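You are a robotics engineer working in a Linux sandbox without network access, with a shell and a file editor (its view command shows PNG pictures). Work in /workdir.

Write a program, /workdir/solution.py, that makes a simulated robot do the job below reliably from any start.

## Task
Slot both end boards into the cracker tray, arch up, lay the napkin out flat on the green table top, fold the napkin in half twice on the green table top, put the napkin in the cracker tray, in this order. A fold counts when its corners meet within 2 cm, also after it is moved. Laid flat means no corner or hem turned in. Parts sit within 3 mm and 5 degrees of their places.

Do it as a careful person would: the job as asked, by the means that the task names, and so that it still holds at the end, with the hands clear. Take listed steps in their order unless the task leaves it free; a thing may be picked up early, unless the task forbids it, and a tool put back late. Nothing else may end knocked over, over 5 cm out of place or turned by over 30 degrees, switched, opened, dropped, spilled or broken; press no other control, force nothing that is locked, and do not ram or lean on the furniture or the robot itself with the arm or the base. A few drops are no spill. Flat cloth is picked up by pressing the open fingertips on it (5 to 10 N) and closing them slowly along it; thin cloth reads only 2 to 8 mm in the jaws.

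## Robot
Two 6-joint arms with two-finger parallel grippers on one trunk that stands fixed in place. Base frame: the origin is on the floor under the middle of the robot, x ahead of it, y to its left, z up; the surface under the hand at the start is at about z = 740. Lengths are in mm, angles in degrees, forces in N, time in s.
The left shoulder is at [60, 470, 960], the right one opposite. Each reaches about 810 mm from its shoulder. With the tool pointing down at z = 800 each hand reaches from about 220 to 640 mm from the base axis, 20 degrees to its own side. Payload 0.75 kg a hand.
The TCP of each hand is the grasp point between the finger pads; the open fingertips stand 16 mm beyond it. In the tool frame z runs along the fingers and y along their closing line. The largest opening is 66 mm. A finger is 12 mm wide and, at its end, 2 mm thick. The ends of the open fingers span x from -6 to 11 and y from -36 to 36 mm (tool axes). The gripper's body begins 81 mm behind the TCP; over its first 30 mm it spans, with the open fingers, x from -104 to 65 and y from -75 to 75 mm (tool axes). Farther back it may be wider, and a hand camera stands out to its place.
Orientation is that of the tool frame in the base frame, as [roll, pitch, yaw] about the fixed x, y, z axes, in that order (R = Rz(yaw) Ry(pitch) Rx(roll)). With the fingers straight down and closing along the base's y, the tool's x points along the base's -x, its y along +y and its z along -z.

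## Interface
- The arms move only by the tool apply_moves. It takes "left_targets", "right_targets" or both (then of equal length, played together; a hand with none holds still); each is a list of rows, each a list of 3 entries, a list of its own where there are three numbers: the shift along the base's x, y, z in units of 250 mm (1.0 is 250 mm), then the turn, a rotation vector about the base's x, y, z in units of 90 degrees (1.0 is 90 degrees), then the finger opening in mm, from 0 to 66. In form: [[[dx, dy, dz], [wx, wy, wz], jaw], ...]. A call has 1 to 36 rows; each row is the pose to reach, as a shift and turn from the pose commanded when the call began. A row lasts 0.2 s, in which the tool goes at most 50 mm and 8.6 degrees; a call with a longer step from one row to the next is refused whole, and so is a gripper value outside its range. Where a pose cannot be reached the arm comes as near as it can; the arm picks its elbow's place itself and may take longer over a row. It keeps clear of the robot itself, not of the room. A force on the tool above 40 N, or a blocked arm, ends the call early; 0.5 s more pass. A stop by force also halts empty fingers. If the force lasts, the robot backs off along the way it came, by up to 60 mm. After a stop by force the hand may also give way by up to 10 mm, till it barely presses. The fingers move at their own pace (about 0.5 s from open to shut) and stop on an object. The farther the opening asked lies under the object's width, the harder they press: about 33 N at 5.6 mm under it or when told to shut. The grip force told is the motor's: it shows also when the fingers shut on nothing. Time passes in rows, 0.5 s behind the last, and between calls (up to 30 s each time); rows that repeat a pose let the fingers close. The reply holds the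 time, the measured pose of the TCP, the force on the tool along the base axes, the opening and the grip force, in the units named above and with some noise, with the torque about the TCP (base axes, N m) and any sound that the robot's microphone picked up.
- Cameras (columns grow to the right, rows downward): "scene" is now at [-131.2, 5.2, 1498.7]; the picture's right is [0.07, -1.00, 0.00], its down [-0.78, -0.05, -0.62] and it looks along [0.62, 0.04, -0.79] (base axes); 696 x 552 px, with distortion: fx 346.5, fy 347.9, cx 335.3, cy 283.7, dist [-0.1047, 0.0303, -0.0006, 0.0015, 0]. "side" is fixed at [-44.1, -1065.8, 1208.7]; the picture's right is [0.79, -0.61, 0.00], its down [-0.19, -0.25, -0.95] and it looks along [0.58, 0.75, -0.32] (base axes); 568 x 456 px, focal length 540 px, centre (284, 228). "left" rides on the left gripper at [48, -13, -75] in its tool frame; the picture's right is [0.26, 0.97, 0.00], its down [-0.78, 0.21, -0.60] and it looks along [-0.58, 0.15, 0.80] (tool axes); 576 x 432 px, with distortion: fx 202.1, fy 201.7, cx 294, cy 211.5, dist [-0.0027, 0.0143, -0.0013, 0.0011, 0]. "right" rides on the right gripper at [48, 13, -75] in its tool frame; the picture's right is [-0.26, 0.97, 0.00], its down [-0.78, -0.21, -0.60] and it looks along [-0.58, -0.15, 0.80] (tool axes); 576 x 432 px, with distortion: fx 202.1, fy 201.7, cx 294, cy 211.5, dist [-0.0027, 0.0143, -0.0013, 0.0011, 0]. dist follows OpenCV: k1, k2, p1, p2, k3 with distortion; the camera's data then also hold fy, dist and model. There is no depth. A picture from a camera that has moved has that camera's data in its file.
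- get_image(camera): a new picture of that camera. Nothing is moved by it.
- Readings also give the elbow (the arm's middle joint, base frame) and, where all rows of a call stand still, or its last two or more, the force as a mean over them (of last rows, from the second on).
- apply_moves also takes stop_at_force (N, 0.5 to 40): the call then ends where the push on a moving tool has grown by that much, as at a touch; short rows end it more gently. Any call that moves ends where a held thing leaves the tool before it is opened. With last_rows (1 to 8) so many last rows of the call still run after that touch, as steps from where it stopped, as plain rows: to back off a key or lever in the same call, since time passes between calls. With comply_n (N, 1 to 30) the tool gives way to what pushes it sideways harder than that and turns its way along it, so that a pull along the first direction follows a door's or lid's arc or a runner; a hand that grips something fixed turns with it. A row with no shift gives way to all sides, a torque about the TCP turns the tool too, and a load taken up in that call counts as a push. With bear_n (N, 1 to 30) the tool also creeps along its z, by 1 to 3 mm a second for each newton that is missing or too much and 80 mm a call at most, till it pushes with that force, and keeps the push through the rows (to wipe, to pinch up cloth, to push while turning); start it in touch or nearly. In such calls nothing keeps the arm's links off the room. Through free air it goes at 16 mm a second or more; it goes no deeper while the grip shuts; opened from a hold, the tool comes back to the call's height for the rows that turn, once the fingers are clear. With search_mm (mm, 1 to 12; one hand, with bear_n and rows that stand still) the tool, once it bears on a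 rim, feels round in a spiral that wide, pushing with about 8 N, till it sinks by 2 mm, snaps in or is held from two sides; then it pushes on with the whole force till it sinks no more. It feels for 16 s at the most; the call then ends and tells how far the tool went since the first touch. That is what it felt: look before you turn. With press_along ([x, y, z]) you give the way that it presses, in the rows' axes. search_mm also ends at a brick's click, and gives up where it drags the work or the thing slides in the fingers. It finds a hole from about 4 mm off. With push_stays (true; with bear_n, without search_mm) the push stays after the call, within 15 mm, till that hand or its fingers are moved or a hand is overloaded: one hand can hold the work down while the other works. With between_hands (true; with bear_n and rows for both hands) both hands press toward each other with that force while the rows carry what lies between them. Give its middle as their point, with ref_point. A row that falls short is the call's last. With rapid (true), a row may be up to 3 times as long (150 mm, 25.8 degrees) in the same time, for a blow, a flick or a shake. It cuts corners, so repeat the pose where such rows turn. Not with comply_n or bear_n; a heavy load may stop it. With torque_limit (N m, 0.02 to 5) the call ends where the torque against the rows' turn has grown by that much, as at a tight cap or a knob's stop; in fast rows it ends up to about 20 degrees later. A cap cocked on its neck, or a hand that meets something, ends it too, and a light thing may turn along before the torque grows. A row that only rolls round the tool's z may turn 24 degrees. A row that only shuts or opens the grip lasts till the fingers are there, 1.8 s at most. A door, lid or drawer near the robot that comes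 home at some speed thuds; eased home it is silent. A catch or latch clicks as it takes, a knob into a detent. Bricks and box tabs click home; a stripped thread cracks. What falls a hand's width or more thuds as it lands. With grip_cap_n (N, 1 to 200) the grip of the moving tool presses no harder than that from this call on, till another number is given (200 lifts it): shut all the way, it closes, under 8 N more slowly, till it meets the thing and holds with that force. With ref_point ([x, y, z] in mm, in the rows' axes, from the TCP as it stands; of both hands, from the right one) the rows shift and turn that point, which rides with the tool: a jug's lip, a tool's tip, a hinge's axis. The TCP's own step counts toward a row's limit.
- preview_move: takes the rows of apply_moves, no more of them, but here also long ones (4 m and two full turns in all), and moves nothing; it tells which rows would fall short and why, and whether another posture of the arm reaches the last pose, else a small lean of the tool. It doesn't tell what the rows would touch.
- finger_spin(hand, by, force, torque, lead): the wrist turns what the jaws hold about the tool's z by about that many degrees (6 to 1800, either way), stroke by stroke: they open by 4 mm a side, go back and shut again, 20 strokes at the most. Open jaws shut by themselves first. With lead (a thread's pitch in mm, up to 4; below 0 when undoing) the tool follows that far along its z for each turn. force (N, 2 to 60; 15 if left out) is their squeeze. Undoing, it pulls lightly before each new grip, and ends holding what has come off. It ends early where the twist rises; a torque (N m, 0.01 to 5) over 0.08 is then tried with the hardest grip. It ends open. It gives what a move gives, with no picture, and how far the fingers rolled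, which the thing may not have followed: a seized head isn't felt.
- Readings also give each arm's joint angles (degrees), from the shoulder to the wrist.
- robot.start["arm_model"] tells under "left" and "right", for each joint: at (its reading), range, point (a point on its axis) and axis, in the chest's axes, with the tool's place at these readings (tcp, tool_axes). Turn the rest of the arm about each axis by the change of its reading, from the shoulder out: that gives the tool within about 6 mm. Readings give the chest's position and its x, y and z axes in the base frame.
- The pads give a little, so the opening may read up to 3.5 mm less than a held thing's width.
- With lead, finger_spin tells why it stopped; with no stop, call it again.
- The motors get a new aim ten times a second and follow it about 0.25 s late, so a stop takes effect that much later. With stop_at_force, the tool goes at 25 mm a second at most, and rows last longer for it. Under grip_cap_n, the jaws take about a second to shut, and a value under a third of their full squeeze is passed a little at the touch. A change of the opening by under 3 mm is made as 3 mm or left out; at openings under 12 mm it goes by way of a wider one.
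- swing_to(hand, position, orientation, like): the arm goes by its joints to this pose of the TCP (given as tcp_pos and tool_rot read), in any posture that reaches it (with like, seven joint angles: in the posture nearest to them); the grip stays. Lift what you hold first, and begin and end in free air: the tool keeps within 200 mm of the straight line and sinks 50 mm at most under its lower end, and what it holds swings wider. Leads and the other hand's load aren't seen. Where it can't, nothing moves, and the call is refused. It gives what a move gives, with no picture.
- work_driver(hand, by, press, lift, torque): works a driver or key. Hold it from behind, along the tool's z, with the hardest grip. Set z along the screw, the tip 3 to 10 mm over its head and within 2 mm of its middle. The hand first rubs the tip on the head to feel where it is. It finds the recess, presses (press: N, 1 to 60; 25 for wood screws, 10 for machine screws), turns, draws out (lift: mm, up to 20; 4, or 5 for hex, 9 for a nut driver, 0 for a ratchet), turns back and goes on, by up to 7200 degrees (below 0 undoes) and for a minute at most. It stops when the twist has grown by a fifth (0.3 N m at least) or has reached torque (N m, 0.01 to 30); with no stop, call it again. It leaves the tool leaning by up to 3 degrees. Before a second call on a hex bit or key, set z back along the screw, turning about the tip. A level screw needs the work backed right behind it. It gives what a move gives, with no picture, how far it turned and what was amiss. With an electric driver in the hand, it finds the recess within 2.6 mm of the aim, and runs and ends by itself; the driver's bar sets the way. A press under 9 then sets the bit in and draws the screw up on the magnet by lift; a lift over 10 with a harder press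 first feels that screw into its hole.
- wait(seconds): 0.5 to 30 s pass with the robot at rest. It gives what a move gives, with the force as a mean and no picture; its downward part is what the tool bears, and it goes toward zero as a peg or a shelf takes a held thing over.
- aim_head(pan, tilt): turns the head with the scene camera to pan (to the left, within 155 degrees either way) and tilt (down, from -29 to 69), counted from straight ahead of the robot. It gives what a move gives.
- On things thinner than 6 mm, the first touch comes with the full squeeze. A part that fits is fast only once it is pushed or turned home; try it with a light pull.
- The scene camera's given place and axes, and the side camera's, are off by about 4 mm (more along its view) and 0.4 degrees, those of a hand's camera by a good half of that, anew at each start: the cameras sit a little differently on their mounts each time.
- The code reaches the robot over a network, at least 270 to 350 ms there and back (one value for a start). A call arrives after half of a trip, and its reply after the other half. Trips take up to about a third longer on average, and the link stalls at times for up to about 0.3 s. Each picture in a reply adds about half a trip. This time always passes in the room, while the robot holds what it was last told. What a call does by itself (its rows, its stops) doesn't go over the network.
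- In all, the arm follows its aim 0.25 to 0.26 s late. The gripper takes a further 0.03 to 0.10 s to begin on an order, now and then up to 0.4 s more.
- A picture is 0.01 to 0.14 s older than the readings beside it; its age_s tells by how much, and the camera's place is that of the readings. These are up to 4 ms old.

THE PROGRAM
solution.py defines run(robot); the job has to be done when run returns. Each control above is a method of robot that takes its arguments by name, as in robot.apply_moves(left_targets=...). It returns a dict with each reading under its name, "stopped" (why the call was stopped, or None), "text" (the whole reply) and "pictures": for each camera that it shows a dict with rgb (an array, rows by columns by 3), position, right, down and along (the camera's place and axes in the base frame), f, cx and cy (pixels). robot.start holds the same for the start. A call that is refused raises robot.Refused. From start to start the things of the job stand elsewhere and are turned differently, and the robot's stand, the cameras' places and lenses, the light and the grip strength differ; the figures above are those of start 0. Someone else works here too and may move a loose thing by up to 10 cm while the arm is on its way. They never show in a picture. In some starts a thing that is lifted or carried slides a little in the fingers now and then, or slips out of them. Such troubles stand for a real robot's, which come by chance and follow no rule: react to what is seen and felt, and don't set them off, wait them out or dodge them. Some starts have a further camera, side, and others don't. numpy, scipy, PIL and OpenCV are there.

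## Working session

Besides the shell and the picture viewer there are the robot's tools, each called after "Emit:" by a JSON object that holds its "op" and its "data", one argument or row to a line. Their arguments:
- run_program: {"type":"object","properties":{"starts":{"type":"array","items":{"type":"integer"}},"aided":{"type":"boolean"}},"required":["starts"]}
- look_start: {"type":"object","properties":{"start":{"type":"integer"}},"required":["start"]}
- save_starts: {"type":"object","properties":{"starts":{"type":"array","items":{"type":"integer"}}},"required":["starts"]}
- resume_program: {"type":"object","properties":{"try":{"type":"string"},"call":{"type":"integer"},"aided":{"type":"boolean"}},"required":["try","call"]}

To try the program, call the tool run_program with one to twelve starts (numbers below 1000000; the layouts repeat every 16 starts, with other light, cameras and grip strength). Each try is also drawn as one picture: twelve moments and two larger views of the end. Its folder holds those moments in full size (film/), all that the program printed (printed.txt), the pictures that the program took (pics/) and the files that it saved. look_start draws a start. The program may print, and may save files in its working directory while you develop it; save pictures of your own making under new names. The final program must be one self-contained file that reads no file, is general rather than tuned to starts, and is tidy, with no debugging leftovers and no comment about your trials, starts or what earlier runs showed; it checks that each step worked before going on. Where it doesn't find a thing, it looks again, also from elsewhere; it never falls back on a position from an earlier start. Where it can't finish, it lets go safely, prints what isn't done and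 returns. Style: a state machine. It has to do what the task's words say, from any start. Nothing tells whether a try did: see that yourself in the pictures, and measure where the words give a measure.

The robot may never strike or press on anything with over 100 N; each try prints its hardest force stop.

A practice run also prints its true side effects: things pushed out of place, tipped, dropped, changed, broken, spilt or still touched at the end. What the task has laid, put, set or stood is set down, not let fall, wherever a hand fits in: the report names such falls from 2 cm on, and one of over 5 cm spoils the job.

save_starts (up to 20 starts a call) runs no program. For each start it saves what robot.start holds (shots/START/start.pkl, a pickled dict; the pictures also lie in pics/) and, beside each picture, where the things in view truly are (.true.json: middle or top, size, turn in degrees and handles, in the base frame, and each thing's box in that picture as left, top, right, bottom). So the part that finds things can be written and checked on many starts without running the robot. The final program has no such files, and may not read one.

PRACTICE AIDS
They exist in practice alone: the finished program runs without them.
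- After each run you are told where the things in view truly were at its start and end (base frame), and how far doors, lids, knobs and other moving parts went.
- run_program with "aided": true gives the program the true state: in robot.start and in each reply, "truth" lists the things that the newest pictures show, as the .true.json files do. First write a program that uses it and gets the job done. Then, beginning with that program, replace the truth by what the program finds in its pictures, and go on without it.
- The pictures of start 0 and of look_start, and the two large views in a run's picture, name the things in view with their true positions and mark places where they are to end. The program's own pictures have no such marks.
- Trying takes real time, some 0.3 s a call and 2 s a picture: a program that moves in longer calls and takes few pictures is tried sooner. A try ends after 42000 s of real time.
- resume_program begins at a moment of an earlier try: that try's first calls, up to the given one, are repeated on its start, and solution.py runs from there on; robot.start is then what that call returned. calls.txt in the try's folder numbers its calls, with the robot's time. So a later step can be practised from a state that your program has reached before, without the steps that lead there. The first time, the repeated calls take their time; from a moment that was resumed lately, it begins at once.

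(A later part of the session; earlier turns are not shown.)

```bash
cd /workdir && cat src/j_job.py
```

```text
# ---------------------------------------------------------------- the job

STEPS = ("slot both end boards into the tray", "lay the napkin out flat", "fold the napkin twice", "put the napkin in the tray")
GAZES = ((0.0, 52.0), (-12.0, 55.0), (12.0, 49.0))
ASIDE = (0.0, 220.0, 0.0)

# Seconds on the robot's clock after which laying the napkin out is given up.
PATIENCE = 2700.0

# The share of the fingertips' turn that the cloth under them follows, and how often one fold is turned.
TWIST_YIELD, MOST_TWISTS = 0.72, 6

# The hand camera's reading up to which the corners of a fold meet, and the skew from which a flat napkin is turned.
MEETING, WRONG_BIAS = 20.0, 3.0

# Per state: how often it may be entered, and the state that follows a setback in it.
STATES = {
    "orient": (4, "orient"), "fetch_board": (8, "count_boards"), "seat_board": (10, "count_boards"),
    "find_board": (12, "count_boards"), "pass_board": (5, "count_boards"), "take_back": (6, "count_boards"),
    "count_boards": (24, "count_boards"), "spread": (80, "set_down"), "drag": (14, "set_down"), "peel": (8, "set_down"),
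    "hang": (22, "set_down"), "turn": (24, "set_down"), "shove": (24, "set_down"), "draw_back": (24, "set_down"),
    "tug": (24, "set_down"), "smooth": (16, "set_down"), "turn_bias": (16, "set_down"), "fold": (8, "set_down"),
    "check_fold": (99, "set_down"), "aim": (40, "set_down"), "gather": (18, "set_down"), "iron": (18, "set_down"),
    "stow": (10, "set_down"), "inspect": (10, "inspect"), "tidy": (8, "inspect"),
    "retrieve": (6, "set_down"), "set_down": (24, "set_down"), "give_up": (2, "give_up")}


class Job:
    """The state machine: each state is a method that returns the name of the next."""

    def __init__(self, robot):
        self.rig = Rig(robot)
        self.arms = self.left, self.right = self.rig.left, self.rig.right
        self.deadline = self.rig.time + PATIENCE
        self.joiner, self.hands = Joiner(self.rig, self.right, self.left), Hands(self.rig)
        self.steps_done, self.visits, self.setbacks, self.gaze = 0, dict.fromkeys(STATES, 0), dict.fromkeys(STATES, 0), 0
        self.tray, self.seated, self.rack, self.racked, self.rack_moved = None, [], None, [-1, 1], pose()
        self.table, self.cloth, self.home, self.goal = None, None, None, None
        self.leading, self.moves, self.bias_turns = np.zeros(3), [], 0
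        self.open_corner, self.aims, self.chores, self.haul = None, 0, [], None

    def run(self):
        state = "orient"
        while state != "done":
            state = self.step(state)
        print("Not done: " + "; ".join(STEPS[self.steps_done:]) if self.steps_done < len(STEPS) else "The job is done.")

    def step(self, state):
        limit, recovery = STATES[state]
        self.visits[state] += 1
        if self.visits[state] > limit:
            return "done" if state == "give_up" else "give_up"
        try:
            print(state.replace("_", " "), end="; ")
            return getattr(self, state)()
        except (Setback, ArithmeticError, LookupError, RuntimeError, TypeError, ValueError, cv2.error) as setback:
            print(f"setback: {setback!r}")
            self.setbacks[state] += 1
            return recovery

    # ------------------------------------------------------------ looking

    @property
    def tray_pose(self):
        return self.tray[0].frame.world

    @property
    def rest(self):
        return resting_place(self.table, self.arms, self.home)

    def search(self, find, name):
        """What find makes of a scene picture; as long as that is None, the head looks from another direction."""
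        for _ in GAZES:
            found = find(self.rig.look())
            if found is not None:
                return found
            self.gaze = (self.gaze + 1) % len(GAZES)
            self.rig.call("aim_head", pan=GAZES[self.gaze][0], tilt=GAZES[self.gaze][1])
        raise Setback(f"{name} is not to be seen")

    def track_tray(self, shot):
        """Brings the tray's place up to date; returns the picture if that shows it."""
        if self.tray is not None:
            tray = tray_bodies(self.tray_pose, self.seated)
            if best_fit([shot], [tray], outline=(5, 3), edge=(2, 1.5))[1] > 0.55:
                self.tray = tray
                return shot
        T = find_tray(shot, self.seated)
        if T is None:
            return None
        self.tray = tray_bodies(T, self.seated)
        return shot

    def view_napkin(self):
        """Looks at the table with the hands out of the way; the cloth is None if the napkin is all in the tray."""
        def find(shot):
            table = self.track_tray(shot) and Table(shot, self.tray_pose)
            return table if table and (table.cloth is not None or table.stowed is not None or table.draped) else None

        self.rig.park(*self.arms)
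        self.table = self.search(find, "the napkin")
        self.cloth = None if self.table.cloth is None else Cloth(self.table)
        self.home = free_middle(self.table)
        return self.table, self.cloth

    def orient(self):
        """Finds the tray, and calibrates both arms and all cameras on it."""
        rig, left, right = self.rig, self.left, self.right
        rig.park(left, right)
        rig.call("aim_head", pan=GAZES[self.gaze][0], tilt=GAZES[self.gaze][1])
        self.search(self.track_tray, "the tray")
        tray = self.tray_pose
        middle, views = tray[:3, 3] + UP * 20, []
        for group in ([(right, middle + [-80, -40, 350], 180, 8), (left, [380, 330, 1000], 90, 52)],
                      [(right, middle + [-60, 230, 260], 90, 48)],
                      [(right, middle + [40, -120, 280], 90, 0), (left, [450, 150, 1000], 45, 50)],
                      [(right, middle + [-100, -200, 300], 230, 45), (left, [330, 20, 1000], 100, 45)]):
            rig.travel({arm: arm.nearest(viewing_pose(middle, np.array(eye), yaw, slant)) for arm, eye, yaw, slant in group})
            for arm, *_ in group:
                shot = rig.look(arm, 15, 5)
                mount = measure_mount(shot, arm)
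                if fit([shot], [Body(TRAY, Frame(tray))], outline=(40, 30, 20, 10, 5)).min() > 0.5:
                    views.append((arm, arm.q.copy(), shot, mount))
        rig.park(left, right)
        self.tray = tray_bodies(calibrate(rig, rig.look(), views, tray), ())
        return "fetch_board"

    # ------------------------------------------------------------ the boards

    def fetch_board(self):
        """Takes the nearest board out of the rack."""
        def find(shot):
            rack = self.track_tray(shot) and find_rack(shot, self.racked, self.tray)
            return rack and (rack, Table(shot, self.tray_pose))

        self.rig.park(self.right)
        (rack, nearest, *rest), table = self.search(find, "the rack")
        self.rack = rack.frame.world
        plan = plan_fetch(self.right, nearest.frame.world, rest, self.tray, self.slot)
        rack, nearest, *rest = bodies = rack_bodies(self.rack, self.racked)
        self.joiner.take([nearest, rack] + rest, self.tray, plan)
        move, T = plan_pull(self.right, bodies, self.joiner.grip, self.tray, table, self.rack_moved)
        self.rack, self.racked, self.rack_moved = rack.frame.world @ move, self.racked[1:], self.rack_moved @ move
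        if not np.allclose(move, pose()):
            self.joiner.pull(T)
        self.joiner.lift()
        return "seat_board"

    @property
    def slot(self):
        """The free slot farthest from the rack."""
        rack = self.tray_pose if self.rack is None else self.rack
        return max({-1, 1} - set(self.seated), key=lambda side: apart(self.tray_pose @ slot_pose(side), rack)[0])

    def find_board(self):
        """Looks for a board that is neither in the rack nor in a slot, and picks it up or slides it to where it can."""
        def find(shot):
            guesses = self.track_tray(shot) and spot_board(shot, self.tray + rack, joiner.last_place, radius)
            return (guesses, Table(shot, self.tray_pose)) if guesses else None

        arm, joiner, radius = self.right, self.joiner, 210 + 70 * self.setbacks["find_board"]
        rack = [] if self.rack is None else rack_bodies(self.rack, self.racked)
        self.rig.park(*self.arms)
        guesses, table = self.search(find, "the fallen board")
        board = joiner.locate(guesses, rack, self.tray)
        plan = board[2, 2] > 0.7 and plan_fetch(arm, board, rack[1:], self.tray, self.slot)
        if plan:
            joiner.take([loose_board(board, 0.2)], rack + self.tray, plan)
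            joiner.lift()
            return "seat_board"
        T = plan_picking(arm, board, rack + self.tray, 1.0)
        if T is None:
            self.hands.draw({arm: plan_slide(arm, board, rack + self.tray, table)})
            return "find_board"
        joiner.close_on([loose_board(board, 0.2)], rack + self.tray, inverse(board) @ T, WIDE_GAP, face_of(board)[:3, 2], by_edges)
        joiner.lift()
        return "pass_board"

    def pass_board(self):
        """Passes the fallen board to the left hand."""
        self.joiner.pass_on()
        return "take_back"

    def take_back(self):
        """Has the left hand turn the board upright, and takes it from there by its arch."""
        held = self.joiner.turn_upright()
        board = self.joiner.locate([shifted(held, (0, 0, height)) for height in (0, -15, 15)], [], [])
        self.joiner.take([loose_board(board, 0.2)], [], plan_fetch(
            self.right, board, [], self.tray, self.slot, lambda T: hands_apart([T, self.left.pose], BOARD_JAW)))
        self.joiner.withdraw_helper()
        self.search(self.track_tray, "the tray")
        return "seat_board"

    def seat_board(self):
        """Slots the board in the hand into the tray."""
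        slot = self.slot
        ways = ways_to_seat(self.right, self.right.pose, self.joiner.grip, self.tray, slot, -2.0)
        if not ways:
            raise Setback("the slot is out of reach")
        tray = self.joiner.seat(self.tray, ways[0][1], self.seated)
        self.seated.append(slot)
        self.tray = tray_bodies(tray[0].frame.world, self.seated)
        return self.after_boards()

    def count_boards(self):
        """After a setback: goes on with a board that is still in the fingers, or else looks which slots are filled."""
        if self.joiner.helping is not None:
            if by_faces(self.left):
                return "take_back"
            self.joiner.withdraw_helper()
        if self.joiner.holds():
            self.joiner.lift()
            self.search(self.track_tray, "the tray")
            return "seat_board" if by_faces(self.right) else "pass_board"
        self.joiner.back_off()
        self.rig.park(self.right)
        self.seated = seated_boards(self.search(self.track_tray, "the tray"), self.tray_pose)
        self.tray = tray_bodies(self.tray_pose, self.seated)
        if self.setbacks["fetch_board"] > 3:
            self.racked = []
        return self.after_boards()

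    def after_boards(self):
        if len(self.seated) < 2:
            return "find_board" if len(self.seated) + len(self.racked) < 2 else "fetch_board"
        self.steps_done = 1
        return "spread"

    # ------------------------------------------------------------ laying the napkin flat

    def spread(self):
        """Looks at the napkin and decides how to get it flat."""
        table, cloth = self.view_napkin()
        self.steps_done, self.goal = 1, self.home
        if self.rig.time > self.deadline:
            return "give_up"
        if cloth is None or (table.stowed is not None or table.draped) and cloth.share < 0.3:
            return "retrieve"
        lenience = min(1 + 0.04 * max(len(self.moves) - 8, 0), 1.4)
        front = cloth.outline[:, 0].min()
        if front > table.near + 4 or cloth.nearly_open and front > self.rest[:, 0].min() - 14:
            if cloth.flaws(cloth.ears if self.just("smooth") else ()) < (1 if cloth.ears else lenience):
                self.steps_done = 2
                return "turn_bias" if cloth.skew > WRONG_BIAS and self.bias_turns < 2 else "fold"
            if self.just("shove") and cloth.flaws(cloth.ears) < lenience:
                return "smooth"
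        if self.just("shove") and cloth.nearly_open and cloth.lengths[[0, 2]].max() < SIDE - 6:
            self.leading = heading(0)
        if self.just("turn") and cloth.share > 0.74:
            return "shove"
        if cloth.nearly_open and sum(move in ("turn", "shove") for move in self.moves[-8:]) < 8:
            if cloth.worst_hem(self.leading) == NEAR_HEM:
                if not self.just("shove", "shove"):
                    return "shove"
            elif self.just("shove") or "turn" not in self.moves[-3:]:
                return "turn"
        if not cloth.nearly_open and self.moves[-4:].count("hang") >= 3 and "drag" not in self.moves[-4:]:
            self.goal = self.home + ASIDE
        if np.linalg.norm(cloth.middle - self.goal) > 130:
            return "drag"
        return "peel" if cloth.share < 0.35 and any(map(self.just, ("fold", "hang", "stow"))) else "hang"

    def just(self, *moves):
        """Whether these were the last things done to the napkin."""
        return tuple(self.moves[-len(moves):]) == moves

    def note(self, move):
        self.moves.append(move)
        self.open_corner = None

    def drag(self):
        """Slides the napkin over the table by its foremost part, which also loosens a heap."""
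        strokes = plan_drag(self.table, self.cloth, self.arms, self.goal)
        if strokes is None:
            raise Setback("the napkin is out of reach")
        self.note("drag")
        self.hands.draw(strokes)
        self.leading = np.zeros(3)
        return "spread"

    def peel(self):
        """Opens a folded or tightly heaped napkin by carrying its uppermost corner over the rest."""
        plan = plan_peel(self.table, self.cloth, self.left, heading(-90) if self.open_corner is None else self.open_corner)
        if plan is None:
            return "hang"
        self.note("peel")
        self.hands.take(plan[0])
        self.hands.follow(plan[1], speed=130)
        self.hands.release([self.left])
        self.leading = np.zeros(3)
        return "spread"

    def hang(self):
        """Lifts the napkin by the ends of its most hem-like edge, stretches it and lays it out."""
        margin = CORNER_INSET + 5 * self.setbacks["hang"] % 15
        edges = self.cloth.edges(self.leading)
        plan = plan_hang(self.table, edges, self.cloth, self.arms, self.home, margin)
        if edges and edges[0][0] < 4 and (plan is None or plan[0] > edges[0][0] + 3.5) and not self.just("swivel"):
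            strokes = plan_swivel(self.table, self.cloth, self.arms, self.home, *edges[0][1:])
            if strokes:
                self.note("swivel")
                self.hands.draw(strokes)
                self.leading = np.zeros(3)
                return "spread"
        if plan is None:
            self.goal = self.home + ASIDE
            return "drag"
        _, poses, way = plan
        self.note("hang")
        self.hands.take(poses)
        paths = plan_lift(self.table, self.pair(), self.home)
        if paths is None:
            raise Setback("the napkin cannot be lifted")
        self.hands.follow(paths, speed=130, hold=2)
        self.hands.stretch(self.left, self.right)
        lay, paths = plan_opening(self.table, self.pair(), self.home, way)
        self.hands.lay_out(paths, lay)
        self.leading = lay.travel
        return "draw_back" if lay.over_edge else "spread"

    def pair(self):
        return Pair({arm: arm.pose for arm in self.arms})

    def quarter_turn(self, ways):
        """Turns the napkin on the table in the first of these ways (1 is counter-clockwise) that can be; returns whether it did."""
        self.note("turn")
        rest = self.rest
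        for way in ways:
            spin = 90 * way + wrap(bearing(rest[1] - rest[0]) - bearing(self.cloth.normals[FAR_HEM]))
            strokes = plan_turn(self.table, self.cloth, self.arms, rest.mean(axis=0), spin)
            if strokes:
                self.hands.draw(strokes)
                self.leading = rot_z(90 * way) @ self.leading
                return True
        return False

    def turn(self):
        """Brings the napkin's worst hem toward the robot."""
        ways = {RIGHT_HEM: [-1], LEFT_HEM: [1]}.get(self.cloth.worst_hem(self.leading), [-1, 1])
        return "spread" if self.quarter_turn(ways) else "hang"

    def turn_bias(self):
        """Turns a napkin whose weave gives along the wrong diagonal. Along the other, that makes up for the second fold's thickness."""
        self.bias_turns += 1
        return "spread" if self.quarter_turn([-1, 1]) else "fold"

    def shove(self):
        """Pushes the napkin over the table's near edge, where a hem that is turned in drops open."""
        self.note("shove")
        strokes = plan_shove(self.table, self.cloth, self.arms, self.rest)
        if strokes is None:
            return "hang"
        self.hands.draw(strokes)
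        return "draw_back"

    def draw_back(self):
        """Draws the napkin back onto the table by its far corners, which pulls it smooth."""
        table, cloth = self.view_napkin()
        strokes = cloth and plan_draw_back(table, cloth, {self.left: 2, self.right: 1}, self.rest)
        if not strokes:
            return "spread" if cloth is None else "drag"
        self.hands.draw(strokes)
        return "tug" if cloth.peaks[1, 0] - tip_of(strokes[self.right][0])[0] > 80 else "spread"

    def tug(self):
        """Has the left hand pull out the waves behind the far right corner, which the right hand could not get near."""
        table, cloth = self.view_napkin()
        if cloth and cloth.nearly_open and cloth.lengths[2] - cloth.lengths[0] > 8 and self.rest[1, 0] - cloth.corners[1, 0] > 8:
            strokes = plan_draw_back(table, cloth, {self.left: 1}, self.rest)
            if strokes:
                self.hands.draw(strokes)
        return "spread"

    def smooth(self):
        """Strokes corner tips that stand up outward and presses them flat."""
        self.note("smooth")
        for k in self.cloth.ears:
            stroke = plan_smoothing(self.table, self.arms, self.cloth.corners[k], unit(self.cloth.corners[k] - self.cloth.middle))
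            if stroke:
                self.hands.smooth(*stroke)
                self.rig.park(stroke[0])
        return "spread"

    # ------------------------------------------------------------ folding and stowing

    def fold(self):
        """Lifts the napkin by its middle line and lays it down doubled; then swings one end of the crease onto the other."""
        left, right = self.arms
        plan = plan_fold(self.table, self.arms, self.cloth.corners, self.tray_pose)
        if plan is None or self.setbacks["fold"] % 3 == 2:
            self.setbacks["fold"] += plan is not None
            return "hang" if self.just("shove", "shove") else "shove"
        poses, lay, paths = plan
        self.note("fold")
        self.hands.take(poses)
        self.hands.lay_fold(paths)
        grasp, other_end = Pair(poses), right.tip
        beyond = 2 * (grasp.middle - self.cloth.corners.mean(axis=0)) @ heading(grasp.line) + SWING_LAG
        self.hands.release([right], 14 * lay.travel)
        self.rig.park(right)
        swing = (swing_path(self.table, left, left.pose, other_end - beyond * lay.across, lay.travel)
                 or swing_path(self.table, left, left.pose, other_end, lay.travel))
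        if swing is None:
            raise Setback("the second fold is out of reach")
        self.hands.follow(swing, speed=40)
        self.hands.release([left], 14 * lay.travel)
        self.open_corner, self.aims, self.bias_turns = -unit(lay.travel + lay.across), 0, 0
        self.chores = ["gather", "iron", "iron", "gather"]
        return "check_fold"

    def check_fold(self):
        """Looks whether the napkin is a neat quarter, and whether its closed corner points to the tray."""
        _, cloth = self.view_napkin()
        if cloth is None or not cloth.folded:
            print("The napkin does not lie neatly folded; laying it out again.")
            return "spread"
        corner, outward = cloth.corner_toward(-self.open_corner)
        self.open_corner = -outward
        astray = Haul(self.tray_pose, cloth.middle).direction @ outward < math.cos(math.radians(22))
        if self.aims < MOST_TWISTS and (astray or tray_distance(self.tray_pose, corner) < 22):
            return "aim"
        self.steps_done = 2 if self.chores else 3
        return self.chores[0] if self.chores else "stow"

    def aim(self):
        """Turns the folded napkin so that its closed corner points to the tray."""
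        self.aims += 1
        plan = plan_twist(self.table, self.arms, self.cloth, -self.open_corner, self.tray_pose)
        if plan is None:
            raise Setback("the folded napkin is out of reach")
        self.hands.twist(*plan)
        self.open_corner = rot_z(TWIST_YIELD * wrap(tool_yaw(plan[2]) - tool_yaw(plan[1]))) @ self.open_corner
        return "check_fold"

    def gather(self):
        """Looks at the napkin's four corners from close by and brings them together."""
        corner, outward = self.cloth.corner_toward(self.open_corner)
        poses = plan_straddle(self.table, self.right, self.left, corner, outward)
        if poses is None:
            return "aim" if self.aims < MOST_TWISTS else "spread"
        slack = 5 * ("iron" in self.chores)
        if not self.meet(self.hands.gather(poses, self.right, self.left, corner, outward, NEAT_SPREAD + slack) - slack):
            print("The napkin's corners do not meet; laying it out again.")
            return "spread"
        self.chores.pop(0)
        return "check_fold"

    def meet(self, spread):
        """Whether corners that are seen this far apart meet; a doubtful reading counts for less after several folds."""
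        return spread < MEETING + max(self.moves.count("fold") - 2, 0)

    def iron(self):
        """Presses one of the two creases sharp, so that the layers keep their places when the napkin is moved."""
        self.chores.pop(0)
        open_corner, outward = self.cloth.corner_toward(self.open_corner)
        start, end = (self.cloth.corner_toward(rot_z(angle) @ outward)[0] for angle in (180, 90 if "iron" in self.chores else -90))
        plan = plan_ironing(self.table, self.arms, start, end, unit(open_corner - end))
        if plan:
            self.hands.iron(*plan)
        return "check_fold"

    def stow(self):
        """Takes the folded napkin by its closed corner and draws it over the rim into the tray."""
        arm, middle = self.right, self.cloth.middle
        corner, outward = self.cloth.corner_toward(-self.open_corner)
        poses = plan_straddle(self.table, self.left, arm, corner, outward, lambda T: Haul(self.tray_pose, middle).path(arm, T))
        if poses is None:
            return "aim" if self.aims < MOST_TWISTS else "spread"
        self.hands.bite(poses, self.left, arm, corner, outward)
        self.track_tray(self.rig.look())
        self.haul = Haul(self.tray_pose, middle)
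        path = self.haul.path(arm, arm.pose)
        if path is None:
            raise Setback("the tray is out of reach with the napkin")
        self.note("stow")
        self.hands.follow({arm: path}, speed=90)
        self.hands.release([arm], gap=PINCH_GAP)
        return "inspect"

    def inspect(self):
        """Looks whether the napkin lies in the tray."""
        table, cloth = self.view_napkin()
        if table.stowed is None or table.draped or cloth is not None and cloth.share > 0.03:
            print("The napkin is not all in the tray; laying it out again.")
            return "spread"
        return "tidy"

    def tidy(self):
        """Looks from close by whether the corners still meet in the tray, and nudges them together if not."""
        arm, (corner, outward) = self.right, self.haul.tail
        above = arm.nearest(tip_pose(corner - outward * 14 + UP * (BOARD_HEIGHT + 12), bearing(outward)))
        self.rig.travel({arm: above}, jaw=WIDE_GAP, height=860)
        corner, width, spread = self.hands.tips(arm, corner, outward)
        for gap in TIDY_GAPS:
            outward = unit(corner - self.haul.end)
            plan = width > TIDY_SPREAD and plan_tidy(self.table, arm, corner, outward, width)
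            if not plan:
                break
            self.hands.tidy(arm, *plan, outward, gap)
            self.rig.travel({arm: above}, jaw=WIDE_GAP, height=820)
            corner, width, spread = self.hands.tips(arm, corner, outward)
        self.rig.park(arm)
        if not self.meet(spread):
            print("The napkin's corners have come apart; laying it out again.")
            return "spread"
        self.steps_done = 4
        return "done"

    # ------------------------------------------------------------ recovery

    def retrieve(self):
        """Pinches the napkin where it lies in the tray, to lay it back on the table."""
        depth = depth_in(self.table.stowed & self.table.chart.polygon(apply(self.tray_pose, box([-70, 70], [-70, 70], [0]))))
        point = self.table.chart.place(np.unravel_index(depth.argmax(), depth.shape))
        stances = [stance for along in (0, 45, 90, 135)
                   for stance in self.table.stances(self.right, point, along + 20 * self.visits["retrieve"], level=TRAY_FLOOR)]
        if not stances:
            raise Setback("the napkin is out of reach in the tray")
        self.hands.take({self.right: min(stances, key=lambda stance: stance[0])[1]})
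        return "set_down"

    def set_down(self):
        """Lays what the hands still hold of the napkin on the free table, and frees them."""
        holding = [arm for arm in self.arms if holds_cloth(arm)]
        if holding and (max(arm.tip[2] for arm in holding) > TABLE_Z + 70 or tray_distance(self.tray_pose, holding[0].tip) < 1):
            self.open_corner = None
            self.hands.rise([arm for arm in self.arms if arm not in holding and arm.tip[2] < TABLE_Z + 30])
            self.rig.park(*(arm for arm in self.arms if arm not in holding))
            self.rig.move(plan_setting_down(self.table, holding, self.home), speed=110)
        self.hands.release([arm for arm in self.arms if arm in holding or arm.tip[2] < TABLE_Z + 30], gap=DRAW_GAP)
        return "spread" if self.open_corner is None else "check_fold"

    def give_up(self):
        """Puts down what the hands hold and takes them clear."""
        if self.joiner.holds() or self.joiner.helping is not None:
            self.joiner.put_down(self.tray)
        elif self.table is not None:
            self.set_down()
        self.rig.park(*self.arms)
        return "done"


def run(robot):
    Job(robot).run()
```

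```bash
cd /workdir && cat src/i_hands.py; cat build.sh; cat dev/e43.py dev/v.py
```

```text
# ---------------------------------------------------------------- handling cloth

PINCH_FORCE, THINNEST_CLOTH, THICKEST_CLOTH, HEM_DIP = 12.0, 1.0, 16.0, 5.0

# Spreads of a corner's tips that are left alone, as the hand camera reads them, and the openings that narrow wider ones.
NEAT_SPREAD, GATHER_GAPS = 17.0, (14.0, 10.0, 8.0, 6.0)
TIDY_SPREAD, TIDY_GAPS = 18.0, (14.0, 12.0, 10.0, 6.0, 6.0)
IRON_FORCE = 10.0


def holds_cloth(arm):
    return arm.jaw == 0 and THINNEST_CLOTH < arm.gap <= THICKEST_CLOTH


class Hands:
    """What the fingers do with cloth."""

    def __init__(self, rig):
        self.rig = rig

    def approach(self, poses, jaw):
        self.hover(poses, jaw)
        self.lower(poses)

    def hover(self, poses, jaw):
        """Takes the hands over these poses: together, or one by one where they get in each other's way."""
        goals = {arm: shifted(T, UP * 45) for arm, T in poses.items()}
        try:
            self.rig.travel(goals, jaw=jaw, height=860)
        except Setback:
            self.rig.park(*goals)
            for arm, T in goals.items():
                self.rig.travel({arm: T}, jaw=jaw, height=860)

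    def lower(self, poses):
        self.rig.move({arm: shifted(T, UP * (arm.floor + 12)) for arm, T in poses.items()}, speed=120)
        self.rig.move({arm: shifted(T, UP * (arm.floor + 3)) for arm, T in poses.items()}, speed=50)

    def feel_floor(self, arms):
        """Notes the height at which the fingertips read when they bear on the table."""
        for arm in arms:
            edge = apply(arm.pose, box([-1.0, 9.4], [0.0], [TIP]))[:, 2].min() - TABLE_Z - 0.5
            arm.floor = float(np.clip(edge, -7.0, arm.floor + 4.0))

    def bear(self, rows, force, **options):
        """Bears on the table through rows of (pose, opening) for each arm."""
        return self.rig.play({arm: [(arm.joints(T), jaw) for T, jaw in steps] for arm, steps in rows.items()},
                             bear_n=force, press_along=DOWN, **options)

    @staticmethod
    def righted(arm, angle):
        """The arm's pose, tipped by as much of this angle as a row and the arm's reach allow."""
        poses = (tipped(arm.pose, part * np.clip(angle, -7, 7)) for part in (1.0, 0.7, 0.4))
        return next((T for T in poses if arm.slack(T) > 0), arm.pose)

    def pinch(self, arms, gap, force, creep=(0.0, 0.0, 0.0)):
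        """Bears on the cloth with both open fingertips alike and shuts them; returns the arms that hold nothing."""
        self.bear({arm: [(arm.pose, gap)] * 3 for arm in arms}, force)
        level = {arm: self.righted(arm, -1.3 * tilt_of(arm.pose)) for arm in arms}
        self.bear({arm: [(T, gap)] * 3 + [(shifted(T, creep), 0.0)] for arm, T in level.items()}, force)
        if any(arm.gap > THICKEST_CLOTH for arm in arms):
            self.bear({arm: [(arm.pose, 0.0)] for arm in arms}, force)
        self.feel_floor(arms)
        return [arm for arm in arms if not holds_cloth(arm)]

    def take(self, poses):
        """Pinches the cloth with these poses and lifts it a little; a hand that misses tries once more."""
        self.approach(poses, PINCH_GAP)
        empty = self.pinch(poses, PINCH_GAP, PINCH_FORCE)
        if empty:
            self.bear({arm: [(arm.pose, PINCH_GAP + 8)] for arm in empty}, 6)
            empty = self.pinch(empty, PINCH_GAP + 8, PINCH_FORCE + 4)
        if empty:
            self.unpinch(poses)
            raise Setback("the fingers did not get hold of the napkin")
        self.follow({arm: [shifted(arm.pose, UP * 18)] for arm in poses}, speed=80)

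    def sight(self, arm, corner, outward, find):
        """What find makes of a corner of the folded napkin in a picture of the hand above it."""
        found = find(self.rig.look(arm), corner + UP * (arm.floor + 2), outward)
        if found is None:
            raise Setback("the napkin's corner is not where it was")
        return found

    def tips(self, arm, corner, outward):
        """The middle between a corner's outermost tips, the width that a nudge could narrow, and how far apart any two tips lie.

        A tip that lies far behind the other cannot be brought forward by a nudge, only hidden.
        """
        tips = self.sight(arm, corner, outward, find_tips)
        width, *to_top = spatial.distance.pdist(tips)
        abreast = abs((tips[0] - tips[1]) @ outward) < 17
        return np.r_[tips[:2, :2].mean(axis=0), corner[2]], width * abreast, max([width - 1, *to_top])

    def pin(self, arm, T):
        """Holds the napkin down until this hand is moved again; fingers that close on a corner would squeeze it out."""
        self.lower({arm: T})
        self.bear({arm: [(arm.pose, STROKE_GAP)] * 3}, 6, push_stays=True)

    def straddle(self, arm, T, goal, outward, gap=WIDE_GAP):
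        """Sets the open fingertips down on either side of a corner, with their middle on this point."""
        aim = goal
        for attempt in range(4):
            if attempt:
                self.rig.move({arm: shifted(arm.pose, UP * 16)}, speed=50)
            T = shifted(T, (aim - tip_of(T)) * [1, 1, 0])
            self.lower({arm: T})
            self.rig.settle({arm: shifted(T, UP * (arm.floor + 3))}, 2.0, 1)
            self.bear({arm: [(arm.pose, gap)] * 3}, 6)
            miss = (arm.tip - goal) * [1, 1, 0]
            if abs(np.cross(miss, outward)[2]) < 5 and abs(miss @ outward) < 3.5:
                break
            aim = aim - 0.6 * miss

    def nudge(self, arm, T, goal, outward, wide, narrow):
        """Closes the fingers part way about the tips of a corner's layers, which slides them together."""
        self.straddle(arm, T, goal, outward, wide)
        level = self.righted(arm, -1.3 * tilt_of(arm.pose))
        self.bear({arm: [(level, wide)] * 2 + [(level, jaw) for jaw in np.linspace(wide, narrow, 6)[1:]]}, 6)
        self.bear({arm: [(arm.pose, narrow), (arm.pose, narrow + 14)]}, 4)
        self.rig.move({arm: shifted(arm.pose, UP * 16)}, speed=50)

    def gather(self, poses, pinning, arm, corner, outward, neat):
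        """Nudges the tips of a corner's layers together, if they lie farther apart than is neat; returns how far they then do."""
        self.hover(poses, {pinning: STROKE_GAP, arm: WIDE_GAP})
        corner, width, spread = self.tips(arm, corner, outward)
        for gap in GATHER_GAPS:
            if width < neat:
                break
            if not pinning.pressing:
                self.pin(pinning, poses[pinning])
            self.nudge(arm, poses[arm], corner - outward * GATHER_DEPTH, outward, WIDE_GAP, gap)
            self.rig.move({arm: shifted(poses[arm], UP * 45)}, jaw=WIDE_GAP, hold=2)
            corner, width, spread = self.tips(arm, corner, outward)
        self.rise([pinning] if pinning.pressing else [])
        return spread

    def iron(self, arm, poses):
        """Bears on a crease in each of these poses while the fingertips part along it."""
        self.hover({arm: poses[0]}, STROKE_GAP)
        for T in poses:
            self.rig.move({arm: shifted(T, UP * 35)}, jaw=STROKE_GAP, speed=120)
            self.lower({arm: T})
            self.bear({arm: [(arm.pose, STROKE_GAP)] * 3}, IRON_FORCE)
            level = self.righted(arm, -1.3 * tilt_of(arm.pose))
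            self.bear({arm: [(level, jaw) for jaw in (STROKE_GAP, *np.linspace(STROKE_GAP, WIDE_GAP, 7), WIDE_GAP)]}, IRON_FORCE)
            self.rig.move({arm: shifted(arm.pose, UP * 35)}, speed=100)

    def tidy(self, arm, T, wide, outward, narrow):
        """Reaches into the tray and nudges the tips of a corner's layers together there."""
        over = shifted(T, UP * (BOARD_HEIGHT + 8))
        self.rig.travel({arm: over}, jaw=wide, height=820)
        self.nudge(arm, T, tip_of(T), outward, wide, narrow)
        self.rig.move({arm: over}, speed=110)

    def bite(self, poses, pinning, arm, corner, outward):
        """Shuts the fingers on all layers of a corner, from the bare table on either side, and lifts it a little."""
        self.hover(poses, {pinning: STROKE_GAP, arm: WIDE_GAP})
        self.pin(pinning, poses[pinning])
        self.straddle(arm, poses[arm], self.sight(arm, corner, outward, find_corner) - outward * BITE_DEPTH, outward)
        if self.pinch([arm], WIDE_GAP, PINCH_FORCE, -5 * outward):
            raise Setback("the fingers did not get hold of the napkin's corner")
        self.rise([pinning])
        self.rig.park(pinning)
        self.follow({arm: [shifted(arm.pose, UP * 22)]}, speed=80)

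    def twist(self, arm, first, last):
        """Turns the cloth on the table under both open fingertips."""
        self.approach({arm: first}, WIDE_GAP)
        self.bear({arm: [(arm.pose, WIDE_GAP)] * 3}, 4)
        self.bear({arm: [(self.righted(arm, -1.3 * tilt_of(arm.pose)), WIDE_GAP)] * 2}, 4)
        self.rig.move({arm: shifted(last, UP * (arm.pose[2, 3] - first[2, 3]))}, speed=80, hold=1, bear_n=4, press_along=DOWN)
        self.rise([arm])

    def smooth(self, arm, first, last):
        """Skims the cloth from the first pose to the last, and presses on it there."""
        self.approach({arm: first}, STROKE_GAP)
        self.rig.move({arm: shifted(last, UP * (arm.floor + 4))}, speed=40, hold=1)
        self.bear({arm: [(arm.pose, STROKE_GAP)] * 8}, PINCH_FORCE)
        self.rise([arm])

    def follow(self, paths, first=0, last=None, **options):
        """Moves along a stretch of planned paths with the cloth in the fingers."""
        reply = self.rig.move({arm: path[first:last] for arm, path in paths.items()}, **options)
        if not all(map(holds_cloth, paths)):
            raise Setback("the napkin slipped from the fingers")
        if reply["stopped"] or any(apart(arm.pose, path[first:last][-1])[0] > 40 for arm, path in paths.items()):
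            raise Setback("the hands fell short with the napkin")

    def lay_fold(self, paths):
        """Lifts cloth by its fold line, lets it come to rest and lays it down."""
        self.follow(paths, 0, -4, speed=130, hold=3)
        self.follow(paths, -4, None, speed=110)

    def lay_out(self, paths, lay):
        """Lays down cloth that hangs from near its leading end, and draws that straight with the leading fingertips."""
        self.follow(paths, 0, -6, speed=130, hold=3)
        self.follow(paths, -6, -3, speed=110)
        self.follow(paths, -3, None if lay.over_edge else -1, speed=60)
        if lay.over_edge:
            self.release(paths, gap=PINCH_GAP)
            return
        self.bear({arm: [(arm.pose, 0.0)] * 2 for arm in paths}, 4)
        rows = {}
        for arm, (*_, down, end) in paths.items():
            first = self.righted(arm, -HEM_DIP * np.sign(down[:3, 1] @ lay.travel) - tilt_of(arm.pose))
            end = shifted(end, UP * (tip_of(first) - tip_of(end))[2])
            last = next((T for T in [tipped(end, tilt_of(first) - tilt_of(end))] if arm.slack(T) > 0), end)
            rows[arm] = [(first, 0.0)] + [(blend(first, last, part), DRAW_GAP) for part in (0, 0.25, 0.5, 0.75, 1, 1)]
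        self.bear(rows, 4)
        self.rise(paths)

    def stretch(self, moving, holding):
        """Draws one hand away from the other until the cloth between them is taut."""
        pair = Pair({arm: arm.pose for arm in (moving, holding)})
        outward = pair.outward(moving)
        if pair.span < WHOLE_SPAN - 20:
            self.rig.move({moving: [moving.nearest(shifted(moving.pose, outward * step)) for step in (-8, 3)]}, speed=50, hold=1)
            taut = moving.nearest(shifted(moving.pose, outward * (WHOLE_SPAN - pair.span)))
            if moving.slack(taut) > 0:
                self.rig.move({moving: taut}, speed=25, stop_at_force=5)
        if not (holds_cloth(moving) and holds_cloth(holding)):
            raise Setback("the napkin slipped from the fingers")

    def rise(self, arms, sweep=(0.0, 0.0, 0.0)):
        if arms:
            self.rig.move({arm: [arm.nearest(shifted(arm.pose, sweep + UP * height)) for height in (6, 70)] for arm in arms},
                          speed=110)

    def release(self, arms, sweep=(0.0, 0.0, 0.0), gap=16.0):
        """Opens the fingers and draws them off the cloth."""
        if arms:
            self.rig.grip(arms, gap)
        self.rise(arms, sweep)

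    def unpinch(self, arms):
        """Opens the fingers on the table, so that they smooth out what they had drawn up, and lifts them."""
        self.bear({arm: [(arm.pose, 0.0)] * 2 + [(arm.pose, PINCH_GAP)] for arm in arms}, 5)
        self.rise(arms)

    def draw(self, strokes):
        """Sets the fingertips on the cloth and slides it over the table along these paths."""
        self.approach({arm: path[0] for arm, path in strokes.items()}, STROKE_GAP)
        self.bear({arm: [(arm.pose, STROKE_GAP)] * 2 for arm in strokes}, 4)
        self.rig.move({arm: [shifted(T, (arm.pose - path[0])[:3, 3]) for T in path[1:]] for arm, path in strokes.items()},
                      speed=100, hold=1, bear_n=4, press_along=DOWN)
        self.rise(strokes)
#!/bin/bash
# build.sh            -> final program;  build.sh dev/x.py ... -> with harness and experiment
cd /workdir
if [ $# -eq 0 ]; then cat src/[a-z]_*.py > solution.py; else cat src/[a-z]_*.py dev/harness.py "$@" > solution.py; fi
python3 -m py_compile solution.py && rm -rf __pycache__; wc -l solution.py
CAP=3000
def experiment(R):
    J=Job(R); J.deadline+=1e5; state='orient'; seq=''
    while state!='done':
        if time.time()-R.t0>CAP and state in("hang","drag","shove","turn","retrieve","peel"): seq+='$'; break
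        seq+={'spread':'','check_fold':'','set_down':'!','shove':'i','smooth':'m','draw_back':'','stow':'T','fold':'F','fetch_board':'b','seat_board':'','orient':'','count_boards':'?','tidy':'y','inspect':'','tug':'u','turn_bias':'B','iron':'I'}.get(state,state[0])
        state=J.step(state)
    keepjob(J); print(); print(seq,J.steps_done,naps()[-26:])
from u import *
import re
for f in sorted(glob.glob('/workdir/src/[b-y]_*.py')): exec(compile(open(f).read(),f,'exec'))
def draw(shot,bodies,others=(),k=2,crop=None):
    im=cv2.resize(shot.rgb[:,:,::-1].astype(np.uint8),None,fx=k,fy=k,interpolation=cv2.INTER_CUBIC)
    for c in cv2.findContours(shot.hidden,cv2.RETR_LIST,cv2.CHAIN_APPROX_NONE)[0]: cv2.polylines(im,[c*k],True,(255,128,0),1)
    A=[]
    for b in bodies:
        e=Edges(shot,b,list(bodies)+list(others))
        if not len(e.at): continue
        e.seek_edge(1.5); A.append(e.at)
        for p,w,m in zip(e.at,e.weight/e.density,e.misses()):
            cv2.circle(im,tuple(np.round(((p+.5)*k-.5)*16).astype(int)),14,(255,255,0) if w>.3 and abs(m)<.8 else (0,0,255),-1,cv2.LINE_AA,4)
    if crop and A:
        A=np.vstack(A); a=np.maximum((A.min(0)-crop)*k,0).astype(int); b=((A.max(0)+crop)*k).astype(int); im=im[a[1]:b[1],a[0]:b[0]]
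    return im
class Fake:
    class Refused(Exception): pass
    def __init__(s,start): s.start=start
    def get_image(s,camera): return {'pictures':s.start['pictures']}
def start_rig(s): return Rig(Fake(pickle.load(open(f'/workdir/shots/{s}/start.pkl','rb'))))
def start_truth(s): return json.load(open(f'/workdir/shots/{s}/pics/000_scene.true.json'))['things']
def load_log(run):
    d=glob.glob(f'/workdir/runs/{run}*')[0] if not os.path.isdir(run) else run
    L=pickle.load(open(d+'/log.pkl','rb')); files=sorted(glob.glob(d+'/pics/*.png'))
    by={}
    for f in files: by.setdefault(os.path.basename(f)[:-4].split('_')[1],[]).append(f)
    for cam,fs in by.items():
        ents=[e[2]['pictures'][cam] for e in L if cam in (e[2].get('pictures') or {})]
        for p,f in zip(ents[::-1],fs[::-1]): p['rgb']=cv2.imread(f)[:,:,::-1].copy(); p['file']=f
    return L
class Replay:
    class Refused(Exception): pass
    def __init__(s,L,at=0):
        s.L=L; s.k=at
        s.start=[e[2] for e in L[:at+1] if 'left_tcp_pos' in e[2]][-1]; s.truth=L[at][2].get('truth')
    def thing(s, name): return [t for t in s.truth or [] if t["name"] == name and "centre" in t]
    def __getattr__(s,name):
        def f(**k):
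            s.k+=1; n,_,r,_=s.L[s.k]
            assert n==name,(s.k,n,name)
            if 'refused' in r: raise s.Refused(r['refused'])
            if r.get('truth'): s.truth=r['truth']
            return r
        return f
def restore(rig, path):
    d = pickle.load(open(path, "rb")); rig.head_error = d["head"]; rig.head_doubt=(1.0,0.12)
    for a in (rig.left, rig.right): a.offsets, a.mount, a.side, a.jaw = d["arms"][a.name]
    return d["extra"]
def shot_at(L,k,state=None,**kw):
    g=Rig(Replay(L,k-1))
    if state: restore(g,state)
    cam=L[k][1]['camera']
    return g,g.look(None if cam=='scene' else getattr(g,cam),**kw)
```

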